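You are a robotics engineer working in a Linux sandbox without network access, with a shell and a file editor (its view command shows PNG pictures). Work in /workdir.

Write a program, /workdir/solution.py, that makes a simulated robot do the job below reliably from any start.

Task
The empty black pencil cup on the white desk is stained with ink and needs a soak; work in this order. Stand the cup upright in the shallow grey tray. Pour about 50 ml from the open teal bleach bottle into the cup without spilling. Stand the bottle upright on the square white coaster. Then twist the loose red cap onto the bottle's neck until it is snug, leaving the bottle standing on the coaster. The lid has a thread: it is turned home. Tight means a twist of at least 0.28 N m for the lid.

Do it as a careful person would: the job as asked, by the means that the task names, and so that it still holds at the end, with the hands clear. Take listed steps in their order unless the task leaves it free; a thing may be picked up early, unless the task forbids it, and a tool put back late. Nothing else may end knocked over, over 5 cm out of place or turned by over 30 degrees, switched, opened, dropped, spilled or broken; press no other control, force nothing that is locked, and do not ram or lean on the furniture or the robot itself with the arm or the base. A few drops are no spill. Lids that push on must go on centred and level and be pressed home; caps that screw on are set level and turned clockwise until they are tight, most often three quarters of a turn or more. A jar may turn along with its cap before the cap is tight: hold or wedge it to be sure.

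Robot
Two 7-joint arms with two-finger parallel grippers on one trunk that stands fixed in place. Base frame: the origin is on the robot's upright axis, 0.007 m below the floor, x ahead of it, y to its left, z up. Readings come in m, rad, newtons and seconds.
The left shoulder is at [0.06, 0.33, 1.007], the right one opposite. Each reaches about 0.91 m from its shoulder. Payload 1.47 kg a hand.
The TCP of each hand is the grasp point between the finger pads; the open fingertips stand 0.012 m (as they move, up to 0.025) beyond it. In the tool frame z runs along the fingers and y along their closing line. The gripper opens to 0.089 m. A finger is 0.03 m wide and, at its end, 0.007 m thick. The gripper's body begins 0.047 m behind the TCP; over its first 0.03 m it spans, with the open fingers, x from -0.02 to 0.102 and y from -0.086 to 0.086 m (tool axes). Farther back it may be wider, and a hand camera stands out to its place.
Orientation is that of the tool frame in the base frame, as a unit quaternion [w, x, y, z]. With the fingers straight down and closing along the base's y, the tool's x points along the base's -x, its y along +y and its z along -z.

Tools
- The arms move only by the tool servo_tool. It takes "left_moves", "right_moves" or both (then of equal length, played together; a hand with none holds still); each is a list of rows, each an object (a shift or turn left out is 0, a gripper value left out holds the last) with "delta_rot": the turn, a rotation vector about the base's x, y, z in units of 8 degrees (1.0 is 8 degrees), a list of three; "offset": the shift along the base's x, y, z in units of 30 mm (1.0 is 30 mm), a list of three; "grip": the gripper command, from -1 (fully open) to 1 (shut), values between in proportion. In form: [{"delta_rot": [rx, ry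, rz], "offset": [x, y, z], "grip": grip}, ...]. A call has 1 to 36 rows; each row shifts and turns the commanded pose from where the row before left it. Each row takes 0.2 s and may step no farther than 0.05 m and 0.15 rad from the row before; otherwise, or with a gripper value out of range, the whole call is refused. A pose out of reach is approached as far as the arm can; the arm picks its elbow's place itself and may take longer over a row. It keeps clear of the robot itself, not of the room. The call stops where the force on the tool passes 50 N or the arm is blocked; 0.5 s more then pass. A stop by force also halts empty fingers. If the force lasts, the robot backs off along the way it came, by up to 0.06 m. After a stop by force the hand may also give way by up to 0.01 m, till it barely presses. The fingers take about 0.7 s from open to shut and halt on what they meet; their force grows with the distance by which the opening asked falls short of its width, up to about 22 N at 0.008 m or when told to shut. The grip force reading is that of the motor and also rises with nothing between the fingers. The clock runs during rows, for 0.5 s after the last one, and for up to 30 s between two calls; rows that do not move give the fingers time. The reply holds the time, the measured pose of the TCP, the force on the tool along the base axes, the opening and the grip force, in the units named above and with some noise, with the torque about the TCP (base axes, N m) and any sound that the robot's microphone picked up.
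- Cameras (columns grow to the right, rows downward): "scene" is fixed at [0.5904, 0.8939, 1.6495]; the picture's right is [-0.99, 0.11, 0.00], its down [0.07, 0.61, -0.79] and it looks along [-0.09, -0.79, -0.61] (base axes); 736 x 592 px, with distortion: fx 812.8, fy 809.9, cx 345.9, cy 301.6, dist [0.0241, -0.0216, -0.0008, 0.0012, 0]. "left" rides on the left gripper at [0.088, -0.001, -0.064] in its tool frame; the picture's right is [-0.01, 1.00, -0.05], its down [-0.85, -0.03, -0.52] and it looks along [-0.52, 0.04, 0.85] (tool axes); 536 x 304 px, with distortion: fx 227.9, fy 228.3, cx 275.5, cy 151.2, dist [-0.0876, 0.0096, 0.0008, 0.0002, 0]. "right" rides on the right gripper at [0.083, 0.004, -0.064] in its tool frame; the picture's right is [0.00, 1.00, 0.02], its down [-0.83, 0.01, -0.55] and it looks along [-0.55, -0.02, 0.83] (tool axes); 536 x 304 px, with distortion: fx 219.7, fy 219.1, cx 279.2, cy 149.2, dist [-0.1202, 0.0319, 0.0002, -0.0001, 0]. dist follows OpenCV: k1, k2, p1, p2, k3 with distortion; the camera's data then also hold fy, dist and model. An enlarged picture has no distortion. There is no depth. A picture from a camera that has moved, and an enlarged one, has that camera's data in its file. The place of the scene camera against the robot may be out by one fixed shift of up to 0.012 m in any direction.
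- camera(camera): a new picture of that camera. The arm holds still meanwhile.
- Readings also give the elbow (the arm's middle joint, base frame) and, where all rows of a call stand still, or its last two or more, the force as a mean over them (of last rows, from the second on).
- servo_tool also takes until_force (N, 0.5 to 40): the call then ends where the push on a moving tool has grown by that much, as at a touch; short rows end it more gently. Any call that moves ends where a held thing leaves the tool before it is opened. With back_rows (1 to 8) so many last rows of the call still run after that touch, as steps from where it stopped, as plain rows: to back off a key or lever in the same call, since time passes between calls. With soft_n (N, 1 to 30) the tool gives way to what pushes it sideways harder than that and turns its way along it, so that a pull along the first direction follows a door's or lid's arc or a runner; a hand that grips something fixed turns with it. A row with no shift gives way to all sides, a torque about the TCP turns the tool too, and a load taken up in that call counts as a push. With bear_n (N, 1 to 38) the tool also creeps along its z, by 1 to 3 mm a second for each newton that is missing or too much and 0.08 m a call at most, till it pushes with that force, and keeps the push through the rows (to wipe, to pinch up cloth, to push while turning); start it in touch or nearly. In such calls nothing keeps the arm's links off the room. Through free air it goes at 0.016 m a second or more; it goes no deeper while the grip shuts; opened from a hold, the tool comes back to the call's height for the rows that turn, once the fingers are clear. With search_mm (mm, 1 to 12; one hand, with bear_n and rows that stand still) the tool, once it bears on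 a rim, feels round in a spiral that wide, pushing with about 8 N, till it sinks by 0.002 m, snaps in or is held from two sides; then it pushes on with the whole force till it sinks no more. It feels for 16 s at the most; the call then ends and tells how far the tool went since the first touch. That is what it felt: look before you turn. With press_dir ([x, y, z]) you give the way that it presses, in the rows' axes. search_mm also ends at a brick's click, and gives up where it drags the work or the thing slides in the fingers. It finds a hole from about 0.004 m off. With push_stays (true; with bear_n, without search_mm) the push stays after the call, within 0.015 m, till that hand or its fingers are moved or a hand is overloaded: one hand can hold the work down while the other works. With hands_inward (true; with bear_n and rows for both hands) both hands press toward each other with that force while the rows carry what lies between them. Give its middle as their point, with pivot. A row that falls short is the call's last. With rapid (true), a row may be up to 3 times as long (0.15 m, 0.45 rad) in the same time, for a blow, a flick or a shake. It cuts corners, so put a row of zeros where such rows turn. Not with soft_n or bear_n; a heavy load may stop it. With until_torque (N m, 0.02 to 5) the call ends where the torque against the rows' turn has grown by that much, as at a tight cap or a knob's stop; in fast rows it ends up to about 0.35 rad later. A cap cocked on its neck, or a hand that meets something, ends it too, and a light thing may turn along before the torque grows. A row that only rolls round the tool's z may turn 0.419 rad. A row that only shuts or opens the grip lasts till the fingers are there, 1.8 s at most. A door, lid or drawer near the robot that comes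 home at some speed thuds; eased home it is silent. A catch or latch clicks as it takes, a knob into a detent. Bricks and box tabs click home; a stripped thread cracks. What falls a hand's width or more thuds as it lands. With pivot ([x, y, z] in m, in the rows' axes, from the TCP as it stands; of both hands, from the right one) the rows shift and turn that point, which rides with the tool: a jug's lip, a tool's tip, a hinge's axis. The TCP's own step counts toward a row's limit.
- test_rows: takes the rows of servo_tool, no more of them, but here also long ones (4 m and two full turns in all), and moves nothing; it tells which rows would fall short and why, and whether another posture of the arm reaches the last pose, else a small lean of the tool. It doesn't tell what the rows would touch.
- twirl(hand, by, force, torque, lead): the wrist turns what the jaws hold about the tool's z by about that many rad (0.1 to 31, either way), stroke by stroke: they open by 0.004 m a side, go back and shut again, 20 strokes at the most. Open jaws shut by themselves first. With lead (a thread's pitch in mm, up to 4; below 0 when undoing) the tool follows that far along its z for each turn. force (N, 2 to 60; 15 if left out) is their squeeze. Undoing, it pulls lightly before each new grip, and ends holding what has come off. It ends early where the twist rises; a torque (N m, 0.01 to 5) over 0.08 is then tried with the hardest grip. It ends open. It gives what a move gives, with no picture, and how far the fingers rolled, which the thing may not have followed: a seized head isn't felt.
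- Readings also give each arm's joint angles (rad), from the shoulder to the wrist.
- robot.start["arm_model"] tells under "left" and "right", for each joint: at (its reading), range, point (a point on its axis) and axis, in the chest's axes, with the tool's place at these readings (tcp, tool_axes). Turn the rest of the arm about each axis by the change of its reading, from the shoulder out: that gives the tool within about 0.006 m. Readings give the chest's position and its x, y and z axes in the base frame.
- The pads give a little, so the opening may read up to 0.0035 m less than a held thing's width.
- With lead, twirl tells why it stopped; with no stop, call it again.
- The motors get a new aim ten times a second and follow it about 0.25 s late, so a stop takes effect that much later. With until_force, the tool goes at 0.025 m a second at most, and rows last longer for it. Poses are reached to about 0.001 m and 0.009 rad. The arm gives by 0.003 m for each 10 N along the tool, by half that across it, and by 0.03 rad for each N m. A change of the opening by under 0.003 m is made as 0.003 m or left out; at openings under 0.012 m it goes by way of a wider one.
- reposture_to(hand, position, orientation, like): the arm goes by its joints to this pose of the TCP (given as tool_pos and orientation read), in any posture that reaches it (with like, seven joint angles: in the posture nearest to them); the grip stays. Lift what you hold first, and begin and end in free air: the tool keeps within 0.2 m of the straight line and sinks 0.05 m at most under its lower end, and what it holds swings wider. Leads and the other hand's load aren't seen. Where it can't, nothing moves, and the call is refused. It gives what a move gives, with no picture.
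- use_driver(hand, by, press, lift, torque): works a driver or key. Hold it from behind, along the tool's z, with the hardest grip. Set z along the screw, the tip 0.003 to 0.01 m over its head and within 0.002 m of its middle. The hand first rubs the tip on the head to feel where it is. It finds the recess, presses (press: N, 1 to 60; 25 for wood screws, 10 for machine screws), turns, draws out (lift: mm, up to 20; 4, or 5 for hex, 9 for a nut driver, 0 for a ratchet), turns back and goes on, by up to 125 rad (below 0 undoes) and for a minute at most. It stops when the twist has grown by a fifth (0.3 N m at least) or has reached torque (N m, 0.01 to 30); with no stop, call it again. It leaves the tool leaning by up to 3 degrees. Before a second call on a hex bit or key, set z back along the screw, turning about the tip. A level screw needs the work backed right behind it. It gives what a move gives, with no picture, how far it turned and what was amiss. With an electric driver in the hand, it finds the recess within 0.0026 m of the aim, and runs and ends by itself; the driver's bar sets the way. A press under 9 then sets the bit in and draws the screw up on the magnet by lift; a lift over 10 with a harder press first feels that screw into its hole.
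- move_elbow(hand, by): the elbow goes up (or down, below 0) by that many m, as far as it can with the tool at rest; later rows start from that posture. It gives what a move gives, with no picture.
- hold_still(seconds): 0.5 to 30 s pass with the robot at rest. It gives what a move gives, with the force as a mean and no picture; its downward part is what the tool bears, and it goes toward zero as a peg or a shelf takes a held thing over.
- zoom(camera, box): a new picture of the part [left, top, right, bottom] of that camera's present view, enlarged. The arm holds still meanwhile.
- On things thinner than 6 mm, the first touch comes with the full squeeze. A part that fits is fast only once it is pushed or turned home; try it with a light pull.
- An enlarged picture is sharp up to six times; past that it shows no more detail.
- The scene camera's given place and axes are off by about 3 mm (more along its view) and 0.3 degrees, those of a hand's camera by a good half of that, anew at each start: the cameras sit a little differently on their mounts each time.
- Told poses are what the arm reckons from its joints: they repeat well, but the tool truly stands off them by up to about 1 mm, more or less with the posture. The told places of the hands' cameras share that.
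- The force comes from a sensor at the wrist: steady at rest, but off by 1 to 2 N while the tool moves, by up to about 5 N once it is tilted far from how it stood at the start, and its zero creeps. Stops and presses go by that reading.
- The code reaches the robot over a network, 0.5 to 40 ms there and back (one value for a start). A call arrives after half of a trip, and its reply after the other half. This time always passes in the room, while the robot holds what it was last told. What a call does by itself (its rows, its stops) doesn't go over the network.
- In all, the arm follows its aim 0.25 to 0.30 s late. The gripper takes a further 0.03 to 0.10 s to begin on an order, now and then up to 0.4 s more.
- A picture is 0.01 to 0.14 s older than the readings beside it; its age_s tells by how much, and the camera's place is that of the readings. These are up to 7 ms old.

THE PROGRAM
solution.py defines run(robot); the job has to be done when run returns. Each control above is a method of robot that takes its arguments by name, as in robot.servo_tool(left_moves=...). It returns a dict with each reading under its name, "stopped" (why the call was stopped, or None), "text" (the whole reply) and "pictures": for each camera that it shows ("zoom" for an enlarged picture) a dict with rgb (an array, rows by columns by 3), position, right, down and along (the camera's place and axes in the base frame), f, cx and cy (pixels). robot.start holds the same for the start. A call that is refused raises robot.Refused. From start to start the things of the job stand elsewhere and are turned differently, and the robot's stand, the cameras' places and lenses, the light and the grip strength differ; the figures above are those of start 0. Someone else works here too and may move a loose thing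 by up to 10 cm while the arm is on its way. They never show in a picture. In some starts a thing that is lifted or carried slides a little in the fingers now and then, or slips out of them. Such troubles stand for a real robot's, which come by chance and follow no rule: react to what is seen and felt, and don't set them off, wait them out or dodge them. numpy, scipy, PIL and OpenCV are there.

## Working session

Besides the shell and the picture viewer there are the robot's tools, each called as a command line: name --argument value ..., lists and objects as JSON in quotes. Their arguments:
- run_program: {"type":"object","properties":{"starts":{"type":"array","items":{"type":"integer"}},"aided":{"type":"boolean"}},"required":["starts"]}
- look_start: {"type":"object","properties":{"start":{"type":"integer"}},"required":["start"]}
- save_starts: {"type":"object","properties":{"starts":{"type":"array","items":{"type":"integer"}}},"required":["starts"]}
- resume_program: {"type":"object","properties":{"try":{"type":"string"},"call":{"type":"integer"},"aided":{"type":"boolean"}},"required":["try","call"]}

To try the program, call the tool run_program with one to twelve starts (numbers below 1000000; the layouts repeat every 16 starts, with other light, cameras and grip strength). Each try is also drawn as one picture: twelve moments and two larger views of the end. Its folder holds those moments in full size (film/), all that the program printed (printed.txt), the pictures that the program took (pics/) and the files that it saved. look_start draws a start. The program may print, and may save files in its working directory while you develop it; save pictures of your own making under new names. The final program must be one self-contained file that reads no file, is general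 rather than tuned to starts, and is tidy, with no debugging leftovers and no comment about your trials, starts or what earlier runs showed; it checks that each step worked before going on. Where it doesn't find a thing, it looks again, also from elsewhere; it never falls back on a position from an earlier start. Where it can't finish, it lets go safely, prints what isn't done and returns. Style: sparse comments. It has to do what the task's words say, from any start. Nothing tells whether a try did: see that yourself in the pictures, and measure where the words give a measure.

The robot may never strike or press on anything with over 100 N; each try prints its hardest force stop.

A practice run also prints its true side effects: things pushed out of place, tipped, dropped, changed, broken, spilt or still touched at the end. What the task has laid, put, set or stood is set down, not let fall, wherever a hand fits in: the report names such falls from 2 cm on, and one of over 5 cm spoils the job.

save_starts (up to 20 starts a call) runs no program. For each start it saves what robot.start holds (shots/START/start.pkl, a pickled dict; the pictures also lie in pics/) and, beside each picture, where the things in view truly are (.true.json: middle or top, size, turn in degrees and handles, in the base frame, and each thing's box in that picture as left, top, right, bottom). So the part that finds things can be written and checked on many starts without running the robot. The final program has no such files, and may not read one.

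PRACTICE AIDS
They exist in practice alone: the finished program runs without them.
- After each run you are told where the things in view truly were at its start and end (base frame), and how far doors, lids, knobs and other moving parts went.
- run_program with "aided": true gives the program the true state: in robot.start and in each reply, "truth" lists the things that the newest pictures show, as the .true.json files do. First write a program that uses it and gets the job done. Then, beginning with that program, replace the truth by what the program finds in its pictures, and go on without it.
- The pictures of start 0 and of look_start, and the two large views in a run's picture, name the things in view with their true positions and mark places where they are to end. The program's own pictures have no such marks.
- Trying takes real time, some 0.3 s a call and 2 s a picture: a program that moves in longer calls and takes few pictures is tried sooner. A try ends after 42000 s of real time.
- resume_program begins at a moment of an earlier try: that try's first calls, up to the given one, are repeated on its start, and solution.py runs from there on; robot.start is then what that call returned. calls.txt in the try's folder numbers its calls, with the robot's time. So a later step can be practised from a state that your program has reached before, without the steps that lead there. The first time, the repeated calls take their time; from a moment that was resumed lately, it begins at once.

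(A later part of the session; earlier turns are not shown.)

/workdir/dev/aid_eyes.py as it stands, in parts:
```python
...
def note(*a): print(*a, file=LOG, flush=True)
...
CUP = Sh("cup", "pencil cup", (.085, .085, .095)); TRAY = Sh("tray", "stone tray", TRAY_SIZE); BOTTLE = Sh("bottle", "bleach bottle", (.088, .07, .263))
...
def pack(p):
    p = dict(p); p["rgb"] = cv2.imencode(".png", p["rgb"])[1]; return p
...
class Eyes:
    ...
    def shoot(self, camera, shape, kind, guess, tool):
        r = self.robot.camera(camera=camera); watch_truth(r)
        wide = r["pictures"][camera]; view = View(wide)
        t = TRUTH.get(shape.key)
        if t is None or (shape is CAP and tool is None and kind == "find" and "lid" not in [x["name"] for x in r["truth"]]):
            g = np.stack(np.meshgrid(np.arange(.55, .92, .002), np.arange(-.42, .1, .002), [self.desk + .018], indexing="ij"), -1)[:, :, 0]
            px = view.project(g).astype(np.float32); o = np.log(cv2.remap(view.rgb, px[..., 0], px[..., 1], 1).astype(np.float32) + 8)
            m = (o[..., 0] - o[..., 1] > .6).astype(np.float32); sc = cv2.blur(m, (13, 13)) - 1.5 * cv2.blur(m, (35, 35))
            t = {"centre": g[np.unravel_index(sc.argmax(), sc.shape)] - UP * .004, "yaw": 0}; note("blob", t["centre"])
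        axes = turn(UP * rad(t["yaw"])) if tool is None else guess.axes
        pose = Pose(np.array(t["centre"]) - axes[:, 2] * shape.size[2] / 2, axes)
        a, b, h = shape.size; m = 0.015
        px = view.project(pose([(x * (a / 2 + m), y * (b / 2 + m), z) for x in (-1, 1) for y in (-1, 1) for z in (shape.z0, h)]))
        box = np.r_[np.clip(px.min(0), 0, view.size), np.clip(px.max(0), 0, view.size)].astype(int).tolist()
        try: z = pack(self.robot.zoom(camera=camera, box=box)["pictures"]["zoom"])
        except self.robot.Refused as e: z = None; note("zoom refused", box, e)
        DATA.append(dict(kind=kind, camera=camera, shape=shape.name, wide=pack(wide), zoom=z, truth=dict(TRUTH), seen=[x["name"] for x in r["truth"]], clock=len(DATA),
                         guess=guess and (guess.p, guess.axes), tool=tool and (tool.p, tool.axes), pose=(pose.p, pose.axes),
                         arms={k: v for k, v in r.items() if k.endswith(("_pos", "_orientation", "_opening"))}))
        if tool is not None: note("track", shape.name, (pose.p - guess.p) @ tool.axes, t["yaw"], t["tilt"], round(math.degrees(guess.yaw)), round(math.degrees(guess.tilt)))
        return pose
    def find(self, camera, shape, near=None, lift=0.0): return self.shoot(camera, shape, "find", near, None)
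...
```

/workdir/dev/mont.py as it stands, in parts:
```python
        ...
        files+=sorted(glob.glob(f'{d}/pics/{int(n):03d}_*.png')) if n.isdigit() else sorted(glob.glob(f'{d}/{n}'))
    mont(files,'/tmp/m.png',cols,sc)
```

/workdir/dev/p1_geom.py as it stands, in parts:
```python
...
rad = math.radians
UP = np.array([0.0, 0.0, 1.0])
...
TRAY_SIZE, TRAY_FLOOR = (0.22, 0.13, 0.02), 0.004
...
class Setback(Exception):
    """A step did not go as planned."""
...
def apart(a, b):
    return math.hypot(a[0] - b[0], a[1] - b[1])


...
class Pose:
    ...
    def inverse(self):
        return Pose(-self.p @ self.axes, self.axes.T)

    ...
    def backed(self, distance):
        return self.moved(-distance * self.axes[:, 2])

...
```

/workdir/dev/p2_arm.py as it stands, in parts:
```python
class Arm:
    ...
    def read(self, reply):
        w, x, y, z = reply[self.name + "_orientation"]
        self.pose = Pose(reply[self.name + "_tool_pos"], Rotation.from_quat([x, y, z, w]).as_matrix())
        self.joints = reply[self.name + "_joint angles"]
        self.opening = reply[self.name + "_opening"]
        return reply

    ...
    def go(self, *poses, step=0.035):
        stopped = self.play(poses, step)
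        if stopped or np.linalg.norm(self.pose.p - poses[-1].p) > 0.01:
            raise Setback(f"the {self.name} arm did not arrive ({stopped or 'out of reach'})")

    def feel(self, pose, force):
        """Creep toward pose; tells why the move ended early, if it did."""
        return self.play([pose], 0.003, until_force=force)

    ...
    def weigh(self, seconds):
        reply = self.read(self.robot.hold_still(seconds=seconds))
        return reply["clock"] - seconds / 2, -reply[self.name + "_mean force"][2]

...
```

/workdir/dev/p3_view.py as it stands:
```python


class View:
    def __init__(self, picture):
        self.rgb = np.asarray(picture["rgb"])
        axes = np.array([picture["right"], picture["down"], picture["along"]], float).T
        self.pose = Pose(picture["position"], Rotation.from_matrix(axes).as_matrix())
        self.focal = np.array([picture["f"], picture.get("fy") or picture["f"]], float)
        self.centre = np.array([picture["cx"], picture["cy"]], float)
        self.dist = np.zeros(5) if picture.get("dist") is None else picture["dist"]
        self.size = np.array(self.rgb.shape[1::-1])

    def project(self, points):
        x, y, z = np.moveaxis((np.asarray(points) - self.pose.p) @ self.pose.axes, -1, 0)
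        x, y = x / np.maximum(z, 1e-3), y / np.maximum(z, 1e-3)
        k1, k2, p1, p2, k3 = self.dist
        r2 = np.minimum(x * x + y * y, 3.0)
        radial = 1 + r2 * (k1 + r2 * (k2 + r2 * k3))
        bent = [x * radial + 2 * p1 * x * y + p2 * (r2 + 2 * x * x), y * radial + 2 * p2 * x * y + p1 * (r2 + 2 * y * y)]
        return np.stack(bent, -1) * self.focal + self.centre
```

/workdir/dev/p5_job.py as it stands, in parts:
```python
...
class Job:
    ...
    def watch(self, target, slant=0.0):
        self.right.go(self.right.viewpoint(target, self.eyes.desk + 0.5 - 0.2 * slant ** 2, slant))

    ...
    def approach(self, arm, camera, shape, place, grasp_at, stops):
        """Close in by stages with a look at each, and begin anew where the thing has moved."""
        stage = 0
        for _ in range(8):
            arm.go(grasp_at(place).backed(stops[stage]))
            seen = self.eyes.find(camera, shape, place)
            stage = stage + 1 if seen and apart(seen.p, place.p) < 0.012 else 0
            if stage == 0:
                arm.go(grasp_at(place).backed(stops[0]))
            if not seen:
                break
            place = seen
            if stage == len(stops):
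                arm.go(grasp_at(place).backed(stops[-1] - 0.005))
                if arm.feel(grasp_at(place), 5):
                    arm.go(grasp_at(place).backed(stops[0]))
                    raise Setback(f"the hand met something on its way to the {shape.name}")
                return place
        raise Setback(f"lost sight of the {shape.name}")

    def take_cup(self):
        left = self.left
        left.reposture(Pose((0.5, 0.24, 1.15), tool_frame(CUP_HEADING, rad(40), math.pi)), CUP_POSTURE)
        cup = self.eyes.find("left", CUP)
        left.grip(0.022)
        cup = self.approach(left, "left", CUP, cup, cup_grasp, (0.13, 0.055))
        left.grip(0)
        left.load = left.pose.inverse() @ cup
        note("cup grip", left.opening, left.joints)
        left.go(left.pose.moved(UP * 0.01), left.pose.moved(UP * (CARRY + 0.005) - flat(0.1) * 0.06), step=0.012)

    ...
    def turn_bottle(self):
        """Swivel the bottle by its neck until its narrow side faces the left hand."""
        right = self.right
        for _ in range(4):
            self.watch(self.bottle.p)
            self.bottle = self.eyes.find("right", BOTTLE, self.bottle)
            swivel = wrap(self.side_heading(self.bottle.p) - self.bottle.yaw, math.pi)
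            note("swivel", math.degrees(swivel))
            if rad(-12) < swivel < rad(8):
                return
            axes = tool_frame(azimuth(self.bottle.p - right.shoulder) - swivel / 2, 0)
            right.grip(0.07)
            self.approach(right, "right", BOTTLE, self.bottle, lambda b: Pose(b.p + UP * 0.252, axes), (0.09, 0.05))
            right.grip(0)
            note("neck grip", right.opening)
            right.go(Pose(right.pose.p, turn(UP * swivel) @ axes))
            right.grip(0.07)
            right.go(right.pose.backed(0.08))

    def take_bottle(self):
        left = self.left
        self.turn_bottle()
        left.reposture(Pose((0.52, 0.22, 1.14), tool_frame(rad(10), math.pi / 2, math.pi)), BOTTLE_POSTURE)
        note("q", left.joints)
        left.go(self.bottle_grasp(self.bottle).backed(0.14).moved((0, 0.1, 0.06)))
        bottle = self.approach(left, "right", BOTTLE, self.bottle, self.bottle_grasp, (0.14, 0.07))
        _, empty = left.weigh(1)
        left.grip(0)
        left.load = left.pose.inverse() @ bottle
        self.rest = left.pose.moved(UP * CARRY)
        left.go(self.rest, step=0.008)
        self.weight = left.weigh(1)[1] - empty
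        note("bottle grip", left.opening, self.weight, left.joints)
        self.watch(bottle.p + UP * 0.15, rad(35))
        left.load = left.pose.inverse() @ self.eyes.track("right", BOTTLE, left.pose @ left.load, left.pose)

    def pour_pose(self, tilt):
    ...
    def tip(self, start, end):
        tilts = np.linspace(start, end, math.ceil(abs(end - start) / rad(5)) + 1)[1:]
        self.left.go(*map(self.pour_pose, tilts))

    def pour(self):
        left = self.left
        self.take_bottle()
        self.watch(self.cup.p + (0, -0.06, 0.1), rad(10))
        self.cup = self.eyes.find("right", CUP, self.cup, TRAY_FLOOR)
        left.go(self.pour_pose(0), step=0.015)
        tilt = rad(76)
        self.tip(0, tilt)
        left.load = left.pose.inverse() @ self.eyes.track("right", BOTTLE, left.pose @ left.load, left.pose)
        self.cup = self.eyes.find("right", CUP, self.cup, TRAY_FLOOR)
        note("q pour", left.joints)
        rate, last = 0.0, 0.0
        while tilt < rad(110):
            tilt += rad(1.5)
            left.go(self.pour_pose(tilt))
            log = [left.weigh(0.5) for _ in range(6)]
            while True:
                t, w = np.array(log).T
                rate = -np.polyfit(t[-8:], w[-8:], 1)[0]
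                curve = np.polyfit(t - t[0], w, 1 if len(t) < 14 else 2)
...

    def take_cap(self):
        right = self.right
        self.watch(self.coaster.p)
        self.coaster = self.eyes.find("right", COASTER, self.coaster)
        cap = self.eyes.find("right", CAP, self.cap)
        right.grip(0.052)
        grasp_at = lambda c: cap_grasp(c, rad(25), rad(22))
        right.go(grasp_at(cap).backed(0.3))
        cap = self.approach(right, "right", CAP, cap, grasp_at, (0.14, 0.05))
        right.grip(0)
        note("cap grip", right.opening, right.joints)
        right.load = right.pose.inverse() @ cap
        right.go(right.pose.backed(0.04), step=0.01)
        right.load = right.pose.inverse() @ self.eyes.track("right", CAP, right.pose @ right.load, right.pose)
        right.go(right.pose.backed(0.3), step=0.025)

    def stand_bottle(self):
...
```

View /workdir/runs/015_start3/film.png

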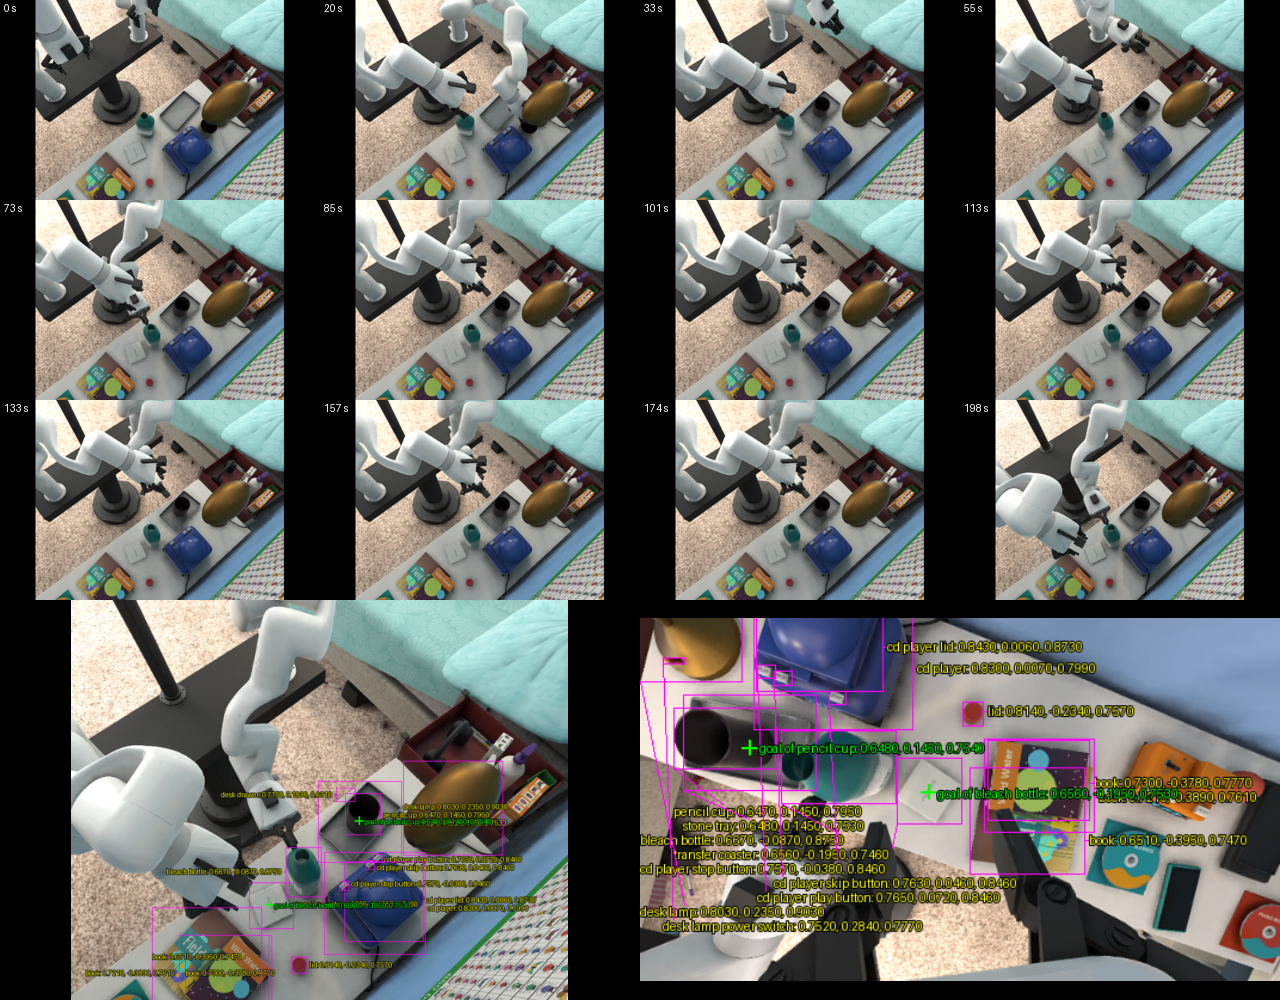

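```bash
cd /workdir/dev
python3 - <<'EOF'
s=open('p5_job.py').read()
a=s.index("        stage = 0\n"); b=s.index("    def take_cup")
s=s[:a]+'''        stage = 0
        for _ in range(10):
            if stops[stage]:
                arm.go(grasp_at(place).backed(stops[stage]))
            else:
                arm.go(grasp_at(place).backed(stops[-2] - 0.005))
                if arm.feel(grasp_at(place), 5):
                    arm.go(grasp_at(place).backed(stops[0]))
                    raise Setback(f"the hand met something on its way to the {shape.name}")
            seen = self.eyes.find(camera, shape, place)
            stage = stage + 1 if seen and apart(seen.p, place.p) < 0.012 else 0
            if stage == 0:
                arm.go(grasp_at(place).backed(stops[0]))
            if not seen:
                break
            place = seen
            if stage == len(stops):
                return place
        raise Setback(f"lost sight of the {shape.name}")

'''+s[b:]
s=s.replace("(0.13, 0.055)","(0.13, 0.055, 0)").replace("(0.09, 0.05)","(0.09, 0.05, 0)").replace("(0.14, 0.07)","(0.14, 0.07, 0)").replace("(0.14, 0.05)","(0.14, 0.05, 0)")
s=s.replace("        right.go(grasp_at(cap).backed(0.3))\n","")
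s=s.replace("        right.go(right.pose.backed(0.3), step=0.025)\n","        right.go(right.pose.backed(0.1), step=0.025)\n")
s=s.replace("""        self.watch(self.coaster.p)
""","""        self.watch(self.coaster.p + (0.03, -0.05, 0))
""")
a=s.index("        rate, last = 0.0, 0.0"); b=s.index("    def take_cap")
s=s[:a]+'''        def scale(n):
            out = []
            for k in range(n):
                r = left.read(self.robot.servo_tool(left_moves=[{"offset": [0, 0, 0.1]}, {"offset": [0, 0, -0.1]}, {}, {}, {}]))
                out.append((r["clock"], -r["left_mean force"][2], left.weigh(0.5)[1]))
            return np.array(out)
        left.go(self.pour_pose(tilt))
        before = scale(14)
        base, log = before[:, 2].mean(), []
        tilt = rad(np.clip(89 - (self.weight - 3.35) / 0.45 - 5, 76, 88))
        while tilt < rad(105):
            tilt += rad(0.7)
            left.go(self.pour_pose(tilt))
            t, w = left.weigh(0.5)
            log.append((t, math.degrees(tilt), w))
            self.eyes.level(self.cup)
            if np.mean([e[2] for e in log[-2:]]) < base - 0.36:
                break
        self.tip(tilt, rad(76))
        self.eyes.level(self.cup)
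        after = scale(14)
        POUR.extend([before, log, after])
        note("poured", before.mean(0) - after.mean(0), before.std(0), after.std(0), math.degrees(tilt))
        self.tip(rad(76), 0)
        self.eyes.find("right", CUP, self.cup, TRAY_FLOOR)
        self.watch(self.cup.p + UP * 0.05, rad(30))
        self.eyes.find("right", CUP, self.cup, TRAY_FLOOR)

'''+s[b:]
s=s.replace("self.watch(self.cup.p + (0, -0.06, 0.1), rad(10))","self.watch(self.cup.p + UP * 0.05, rad(22))")
s=s.replace("""        left.load = left.pose.inverse() @ bottle
""","""        if left.opening < 0.06:
            raise Setback("no bottle")
        left.load = left.pose.inverse() @ bottle
""")
open('p5_job.py','w').write(s)
s=open('aid_eyes.py').read()
s=s.replace("view = View(wide)","view = self.view = View(wide)")
s+='''    def level(self, cup):
        px = self.view.project(cup([(x * .05, y * .05, .095) for x, y in ((1, 0), (0, 1), (-1, 0), (0, -1), (.7, .7), (-.7, .7), (.7, -.7), (-.7, -.7))]))
        z = pack(self.robot.zoom(camera="right", box=np.r_[px.min(0), px.max(0)].astype(int).tolist())["pictures"]["zoom"])
        DATA.append(dict(kind="level", shape="level", camera="right", zoom=z, pose=(cup.p, cup.axes)))
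'''
open('aid_eyes.py','w').write(s)
EOF
cat p1_geom.py p2_arm.py p3_view.py aid_eyes.py p5_job.py > ../solution.py
```

```text
(no output)
```

run_program --starts '[3,6]' --aided true

```text
start 3: the program ran to its end; ended at 78 s after 95 calls; force stops 0; side effects: none; picture: runs/016_start3/film.png
truly, at the start (base frame, m): pencil cup middle [0.82, 0.165, 0.791], turned -84.0 degrees; stone tray middle [0.648, 0.145, 0.753], turned -85.0 degrees; bleach bottle middle [0.605, -0.073, 0.874], turned -142.0 degrees; transfer coaster middle [0.656, -0.195, 0.746], turned 163.0 degrees
truly, at the end (base frame, m): pencil cup middle [0.647, 0.145, 0.795], turned -85.0 degrees; stone tray middle [0.648, 0.145, 0.753], turned -85.0 degrees; bleach bottle middle [0.701, -0.097, 0.874], turned 166.0 degrees; transfer coaster middle [0.656, -0.195, 0.746], turned 163.0 degrees; cd player stop button middle [0.758, -0.038, 0.847], slid to -0.0 (shut 0.0, open 0.003); cd player skip button middle [0.764, 0.046, 0.847], slid to -0.0 (shut 0.0, open 0.003); cd player play button middle [0.765, 0.072, 0.847], slid to -0.0 (shut 0.0, open 0.003); cd player middle [0.83, 0.007, 0.799], turned -94.0 degrees; cd player lid middle [0.843, 0.006, 0.873], turned to -0.0 degrees (shut 0.0, open 85.0); lid middle [0.814, -0.234, 0.757], turned -86.0 degrees; book middle [0.651, -0.395, 0.747], turned -83.0 degrees; book middle [0.73, -0.378, 0.777], turned -81.0 degrees; desk drawer middle [0.715, 0.193, 0.631], slid to 0.0 (shut 0.0, open 0.3); book middle [0.721, -0.389, 0.761], turned -91.0 degrees; desk lamp power switch middle [0.752, 0.284, 0.777], turned to -0.0 degrees (shut 0.0, open 50.0); desk lamp middle [0.803, 0.235, 0.903], turned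 -94.0 degrees
truly, parts that move: cd player stop button slides from 0 (shut) to 3 (open) mm: -0 at the start, -0 to -0 on the way, -0 at the end; cd player skip button slides from 0 (shut) to 3 (open) mm: -0 at the start, -0 to -0 on the way, -0 at the end; cd player play button slides from 0 (shut) to 3 (open) mm: -0 at the start, -0 to -0 on the way, -0 at the end; cd player lid turns from 0 (shut) to 85 (open) degrees: -0 at the start, -0 to -0 on the way, -0 at the end; desk lamp power switch turns from 0 (shut) to 50 (open) degrees: -0 at the start, -0 to -0 on the way, -0 at the end; desk drawer slides from 0 (shut) to 300 (open) mm: 0 at the start, 0 to 0 on the way, 0 at the end; soap dispenser pump slides from 0 (shut) to 13 (open) mm: -0 at the start, -0 to -0 on the way, -0 at the end; shampoo pump bottle pump slides from 0 (shut) to 13 (open) mm: -0 at the start, -0 to -0 on the way, -0 at the end
FAILED the hand met something on its way to the bottle

start 6: the program ran to its end; ended at 71 s after 89 calls; force stops 0; side effects: none; picture: runs/016_start6/film.png
truly, at the start (base frame, m): pencil cup middle [0.827, 0.058, 0.796], turned -104.0 degrees; stone tray middle [0.619, 0.001, 0.758], turned -96.0 degrees; bleach bottle middle [0.648, -0.188, 0.88], turned -2.0 degrees; transfer coaster middle [0.575, -0.289, 0.752], turned -95.0 degrees
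truly, at the end (base frame, m): pencil cup middle [0.62, 0.0, 0.8], turned -97.0 degrees; stone tray middle [0.619, 0.001, 0.758], turned -96.0 degrees; bleach bottle middle [0.684, -0.201, 0.88], turned -17.0 degrees; transfer coaster middle [0.575, -0.289, 0.752], turned -95.0 degrees; cd player stop button middle [0.741, -0.154, 0.852], slid to -0.0 (shut 0.0, open 0.003); cd player skip button middle [0.738, -0.07, 0.852], slid to -0.0 (shut 0.0, open 0.003); cd player play button middle [0.738, -0.044, 0.852], slid to -0.0 (shut 0.0, open 0.003); lid middle [0.756, -0.254, 0.762], turned -142.0 degrees; cd player middle [0.808, -0.102, 0.805], turned -89.0 degrees; cd player lid middle [0.822, -0.102, 0.879], turned to -0.0 degrees (shut 0.0, open 85.0); book middle [0.598, -0.468, 0.752], turned -87.0 degrees; book middle [0.678, -0.457, 0.782], turned -85.0 degrees; book middle [0.668, -0.467, 0.766], turned -95.0 degrees; desk drawer middle [0.702, 0.098, 0.637], slid to 0.0 (shut 0.0, open 0.3); desk lamp middle [0.791, 0.137, 0.908], turned -96.0 degrees; desk lamp power switch middle [0.741, 0.188, 0.782], turned to -0.0 degrees (shut 0.0, open 50.0)
truly, parts that move: cd player stop button slides from 0 (shut) to 3 (open) mm: -0 at the start, -0 to -0 on the way, -0 at the end; cd player skip button slides from 0 (shut) to 3 (open) mm: -0 at the start, -0 to -0 on the way, -0 at the end; cd player lid turns from 0 (shut) to 85 (open) degrees: -0 at the start, -0 to -0 on the way, -0 at the end; cd player play button slides from 0 (shut) to 3 (open) mm: -0 at the start, -0 to -0 on the way, -0 at the end; desk lamp power switch turns from 0 (shut) to 50 (open) degrees: -0 at the start, -0 to -0 on the way, -0 at the end; desk drawer slides from 0 (shut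) to 300 (open) mm: 0 at the start, 0 to 0 on the way, 0 at the end; soap dispenser pump slides from 0 (shut) to 13 (open) mm: -0 at the start, -0 to -0 on the way, -0 at the end
FAILED the hand met something on its way to the bottle
```

```bash
cd /workdir/runs; for d in $(ls -d * | tail -2); do echo == $d; cat $d/log.txt | cut -c1-200; done
```

```text
== 016_start3
blob [ 0.812 -0.234  0.757]
blob [ 0.81  -0.234  0.757]
cup grip 0.0085 [-0.421, 1.033, 0.899, 1.539, -2.196, 0.796, -1.323]
   moved 13 pencil cup [0.647, 0.146, 0.826] -85.0 1
track cup [ 0.0002  0.0008 -0.0008] -85.0 1 -84 0
cup down [-0.001   0.0003  0.0044]
   moved 15 pencil cup [0.647, 0.145, 0.795] -85.0 0
swivel -49.48787509727591
neck grip 0.0309
swivel 1.512124902724097
q [0.105, -0.574, 0.279, 2.594, -2.159, 0.628, -0.712]
   moved 25 bleach bottle [0.666, -0.087, 0.875] 167.0 0
== 016_start6
cup grip 0.0072 [-0.124, 1.091, 0.829, 1.328, -2.059, 0.888, -1.361]
   moved 13 pencil cup [0.624, 0.002, 0.83] -98.0 3
track cup [-0.0022  0.0003  0.0056] -98.0 3 -104 0
   moved 15 pencil cup [0.619, 0.001, 0.831] -98.0 3
track cup [-0.0004 -0.0001 -0.0004] -98.0 3 -104 0
cup down [ 0.0009 -0.0009  0.0064]
   moved 17 pencil cup [0.62, 0.0, 0.8] -97.0 0
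swivel -14.37701974336325
neck grip 0.0312
swivel -0.4318334501594835
q [0.101, -0.574, 0.281, 2.587, -2.149, 0.62, -0.721]
```

```bash
cd /workdir/dev
sed -i 's/        note("q", left.joints)/        left.grip(0.089)/' p5_job.py; cat p1_geom.py p2_arm.py p3_view.py aid_eyes.py p5_job.py > ../solution.py
```

```text
(no output)
```

run_program --starts '[3,6]' --aided true

```text
start 3: the program ran to its end; ended at 256 s after 267 calls; force stops 0; side effects: none; picture: runs/017_start3/film.png
truly, at the start (base frame, m): pencil cup middle [0.82, 0.165, 0.791], turned -84.0 degrees; stone tray middle [0.648, 0.145, 0.753], turned -85.0 degrees; bleach bottle middle [0.605, -0.073, 0.874], turned -142.0 degrees; transfer coaster middle [0.656, -0.195, 0.746], turned 163.0 degrees
truly, at the end (base frame, m): pencil cup middle [0.647, 0.145, 0.795], turned -85.0 degrees; stone tray middle [0.648, 0.145, 0.753], turned -85.0 degrees; bleach bottle middle [0.658, -0.195, 0.881], turned 163.0 degrees; transfer coaster middle [0.656, -0.195, 0.746], turned 163.0 degrees; lid middle [0.658, -0.195, 1.003], turned -3.0 degrees; cd player stop button middle [0.757, -0.038, 0.846], slid to -0.0 (shut 0.0, open 0.003); book middle [0.651, -0.395, 0.747], turned -83.0 degrees; cd player skip button middle [0.763, 0.046, 0.846], slid to -0.0 (shut 0.0, open 0.003); book middle [0.73, -0.378, 0.777], turned -81.0 degrees; book middle [0.721, -0.389, 0.761], turned -91.0 degrees; cd player play button middle [0.765, 0.072, 0.846], slid to -0.0 (shut 0.0, open 0.003); cd player lid middle [0.843, 0.006, 0.873], turned to -0.0 degrees (shut 0.0, open 85.0); cd player middle [0.83, 0.007, 0.799], turned -94.0 degrees; spiral notebook middle [0.681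, -0.343, 0.598], turned -96.0 degrees
truly, parts that move: cd player stop button slides from 0 (shut) to 3 (open) mm: -0 at the start, -0 to -0 on the way, -0 at the end; cd player skip button slides from 0 (shut) to 3 (open) mm: -0 at the start, -0 to -0 on the way, -0 at the end; cd player play button slides from 0 (shut) to 3 (open) mm: -0 at the start, -0 to -0 on the way, -0 at the end; cd player lid turns from 0 (shut) to 85 (open) degrees: -0 at the start, -0 to -0 on the way, -0 at the end; desk lamp power switch turns from 0 (shut) to 50 (open) degrees: -0 at the start, -0 to -0 on the way, -0 at the end; desk drawer slides from 0 (shut) to 300 (open) mm: 0 at the start, 0 to 0 on the way, 0 at the end; soap dispenser pump slides from 0 (shut) to 13 (open) mm: -0 at the start, -0 to -0 on the way, -0 at the end; shampoo pump bottle pump slides from 0 (shut) to 13 (open) mm: -0 at the start, -0 to -0 on the way, -0 at the end

start 6: the program ran to its end; ended at 266 s after 268 calls; force stops 0; side effects: none; picture: runs/017_start6/film.png
truly, at the start (base frame, m): pencil cup middle [0.827, 0.058, 0.796], turned -104.0 degrees; stone tray middle [0.619, 0.001, 0.758], turned -96.0 degrees; bleach bottle middle [0.648, -0.188, 0.88], turned -2.0 degrees; transfer coaster middle [0.575, -0.289, 0.752], turned -95.0 degrees
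truly, at the end (base frame, m): pencil cup middle [0.619, 0.002, 0.8], turned -98.0 degrees; stone tray middle [0.619, 0.001, 0.758], turned -96.0 degrees; bleach bottle middle [0.577, -0.287, 0.887], turned -25.0 degrees; transfer coaster middle [0.575, -0.289, 0.752], turned -95.0 degrees; lid middle [0.577, -0.287, 1.008], turned -67.0 degrees; cd player stop button middle [0.737, -0.153, 0.852], slid to -0.0 (shut 0.0, open 0.003); book middle [0.598, -0.468, 0.752], turned -87.0 degrees; cd player skip button middle [0.736, -0.07, 0.852], slid to -0.0 (shut 0.0, open 0.003); book middle [0.678, -0.457, 0.782], turned -85.0 degrees; cd player play button middle [0.735, -0.044, 0.852], slid to -0.0 (shut 0.0, open 0.003); book middle [0.668, -0.467, 0.766], turned -95.0 degrees; book middle [0.662, -0.181, 0.604], turned -123.0 degrees; cd player middle [0.805, -0.102, 0.805], turned -89.0 degrees; cd player lid middle [0.819, -0.102, 0.879], turned to -0.0 degrees (shut 0.0, open 85.0); spiral notebook middle [0.675, -0.443, 0.637], turned -98.0 degrees; spiral notebook middle [0.671, -0.439, 0.626], turned -98.0 degrees
truly, parts that move: cd player stop button slides from 0 (shut) to 3 (open) mm: -0 at the start, -0 to -0 on the way, -0 at the end; cd player skip button slides from 0 (shut) to 3 (open) mm: -0 at the start, -0 to -0 on the way, -0 at the end; cd player lid turns from 0 (shut) to 85 (open) degrees: -0 at the start, -0 to -0 on the way, -0 at the end; cd player play button slides from 0 (shut) to 3 (open) mm: -0 at the start, -0 to -0 on the way, -0 at the end; desk lamp power switch turns from 0 (shut) to 50 (open) degrees: -0 at the start, -0 to -0 on the way, -0 at the end; desk drawer slides from 0 (shut) to 300 (open) mm: 0 at the start, 0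 to 0 on the way, 0 at the end; soap dispenser pump slides from 0 (shut) to 13 (open) mm: -0 at the start, -0 to -0 on the way, -0 at the end; alarm clock hour button slides from 0 (shut) to 3 (open) mm: -0 at the start, -0 to -0 on the way, -0 at the end
FAILED the right arm did not arrive (out of reach)
```

```bash
cd /workdir/runs; for d in $(ls -d * | tail -2); do echo == $d; cat $d/log.txt | tail -n +10 | cut -c1-200; done
```

```text
== 017_start3
swivel 0.5980201994003936
bottle grip 0.0673 3.42 [0.365, 0.592, 0.485, 2.066, -2.56, 1.25, -0.513]
   moved 26 bleach bottle [0.604, -0.071, 0.909] 168.0 0
track bottle [-0.0009 -0.0003 -0.0003] 168.0 0 168 0
   moved 28 bleach bottle [0.638, 0.002, 0.859] 176.0 76
track bottle [-0.0001  0.0008  0.0001] 176.0 76 176 76
q pour [0.108, 0.777, 0.637, 2.086, -2.662, 1.436, 0.773]
poured [-59.6786   0.7179   0.7386] [10.1797  0.1071  0.1194] [10.1966  0.1773  0.1906] 92.94444444444439
   moved 44 bleach bottle [0.637, -0.008, 0.914] 175.0 0
cap grip 0.0357 [0.145, 1.005, -0.066, 1.203, 0.321, 0.592, -0.552]
   moved 51 lid [0.8, -0.239, 0.794] -86.0 0
track cap [ 0.0004 -0.0011 -0.0004] -86.0 0 -86 0
   moved 52 lid [0.663, -0.243, 1.122] -97.0 13
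track bottle [ 0.0003 -0.0015 -0.0007] 175.0 0 176 0
bottle down [ 0.0006 -0.0006  0.0006]
   moved 54 bleach bottle [0.657, -0.195, 0.881] 163.0 0
   moved 54 lid [0.474, -0.231, 1.084] -88.0 38
   moved 56 lid [0.617, -0.204, 1.055] -99.0 0
track cap [-0.0018  0.0001  0.0005] -99.0 0 -98 0
cap sunk 0.022213074635710983
   moved 59 lid [0.658, -0.195, 1.006] -99.0 0
twirl the twist at the wrist rose to the torque asked for 4.608
   moved 60 lid [0.658, -0.195, 1.003] -3.0 0
== 017_start6
   moved 24 bleach bottle [0.649, -0.185, 0.88] -16.0 0
swivel -0.16377898857225065
bottle grip 0.0676 2.92 [0.475, 0.871, 0.499, 1.585, -2.581, 1.103, -0.707]
   moved 28 bleach bottle [0.65, -0.185, 0.915] -16.0 0
track bottle [-0.0005  0.0011  0.0015] -16.0 0 -16 0
   moved 30 bleach bottle [0.58, -0.138, 0.866] -15.0 76
track bottle [ 0.001  -0.0002 -0.0008] -15.0 76 -15 76
q pour [0.251, 0.899, 0.74, 1.951, -2.712, 1.431, 0.642]
poured [-62.0214   0.6521   0.6757] [10.4925  0.0635  0.0608] [10.4987  0.0588  0.043 ] 94.0555555555555
   moved 46 bleach bottle [0.579, -0.147, 0.919] -15.0 1
cap grip 0.0357 [0.098, 0.784, -0.005, 1.585, 0.312, 0.428, -0.604]
   moved 53 lid [0.742, -0.261, 0.799] -142.0 0
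track cap [ 0.0004  0.0004 -0.    ] -142.0 0 -142 0
   moved 54 lid [0.581, -0.336, 1.122] -168.0 14
track bottle [-0.0004 -0.0003  0.    ] -15.0 0 -15 1
bottle down [-0.0002  0.0004  0.    ]
   moved 56 bleach bottle [0.576, -0.288, 0.887] -26.0 0
   moved 56 lid [0.391, -0.3, 1.084] -159.0 39
   moved 58 lid [0.536, -0.292, 1.063] -162.0 0
track cap [-0.0011 -0.0005  0.0007] -162.0 0 -162 0
cap sunk 0.02280428715622751
   moved 61 lid [0.577, -0.287, 1.011] -162.0 0
twirl the twist at the wrist rose to the torque asked for 4.433
```

```bash
cd /workdir/dev
cat > dl.py <<'EOF'
import pickle,glob,cv2,numpy as np
np.set_printoptions(precision=4,suppress=True,linewidth=200)
def load(run):
    d=pickle.load(open(glob.glob(f'/workdir/runs/{run}/data.pkl')[0],'rb'))
    for e in d['data']:
        for k in ('wide','zoom'):
            if e.get(k) is not None: e[k]['rgb']=cv2.imdecode(e[k]['rgb'],1)
    return d
def sheet(ims,cols,scale=1,out='/tmp/m.png',labels=None):
    ims=[cv2.resize(i,None,fx=scale,fy=scale,interpolation=cv2.INTER_AREA if scale<1 else cv2.INTER_CUBIC) for i in ims]
    h=max(i.shape[0] for i in ims);w=max(i.shape[1] for i in ims)
    W=np.zeros((h*((len(ims)+cols-1)//cols),w*cols,3),np.uint8)
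    for k,i in enumerate(ims):
        if i.ndim==2: i=np.dstack([i]*3)
        W[k//cols*h:k//cols*h+i.shape[0],k%cols*w:k%cols*w+i.shape[1]]=i
        if labels is not None: cv2.putText(W,str(labels[k]),(k%cols*w+3,k//cols*h+13),0,.45,(255,255,0),1)
    cv2.imwrite(out,W[...,::-1])
EOF
python3 - <<'EOF'
from dl import *
ims=[];lab=[]
for r in ('017_start3','017_start6'):
    d=load(r); L=[e for e in d['data'] if e['kind']=='level']; log=d['pour'][1]
    print(np.array(log)[:,1:].T.round(2), d['pour'][0][:,2].mean(), L[0]['zoom']['f'],L[0]['zoom']['rgb'].shape)
    for k in [0]+list(range(len(L)-7,len(L))):
        im=L[k]['zoom']['rgb']; w=im.shape[1]; im=im[:,max(0,w//2-170):w//2+170]
        ims.append((255*np.clip(im/110,0,1)**.7).astype(np.uint8)); lab.append(round(log[k][1],1) if k<len(log) else 'end')
sheet(ims,4,1,labels=lab)
EOF
```

```text
[[84.54 85.24 85.94 86.64 87.34 88.04 88.74 89.44 90.14 90.84 91.54 92.24 92.94]
 [ 3.58  3.75  3.67  3.7   3.81  3.86  3.77  3.7   3.78  3.79  3.74  3.51  3.37]] 3.822142857142857 1427.1 (306, 536, 3)
[[85.66 86.36 87.06 87.76 88.46 89.16 89.86 90.56 91.26 91.96 92.66 93.36 94.06]
 [ 2.6   2.55  2.54  2.65  2.55  2.65  2.52  2.57  2.55  2.41  2.31  2.17  2.09]] 2.525 1366.1 (306, 536, 3)
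```

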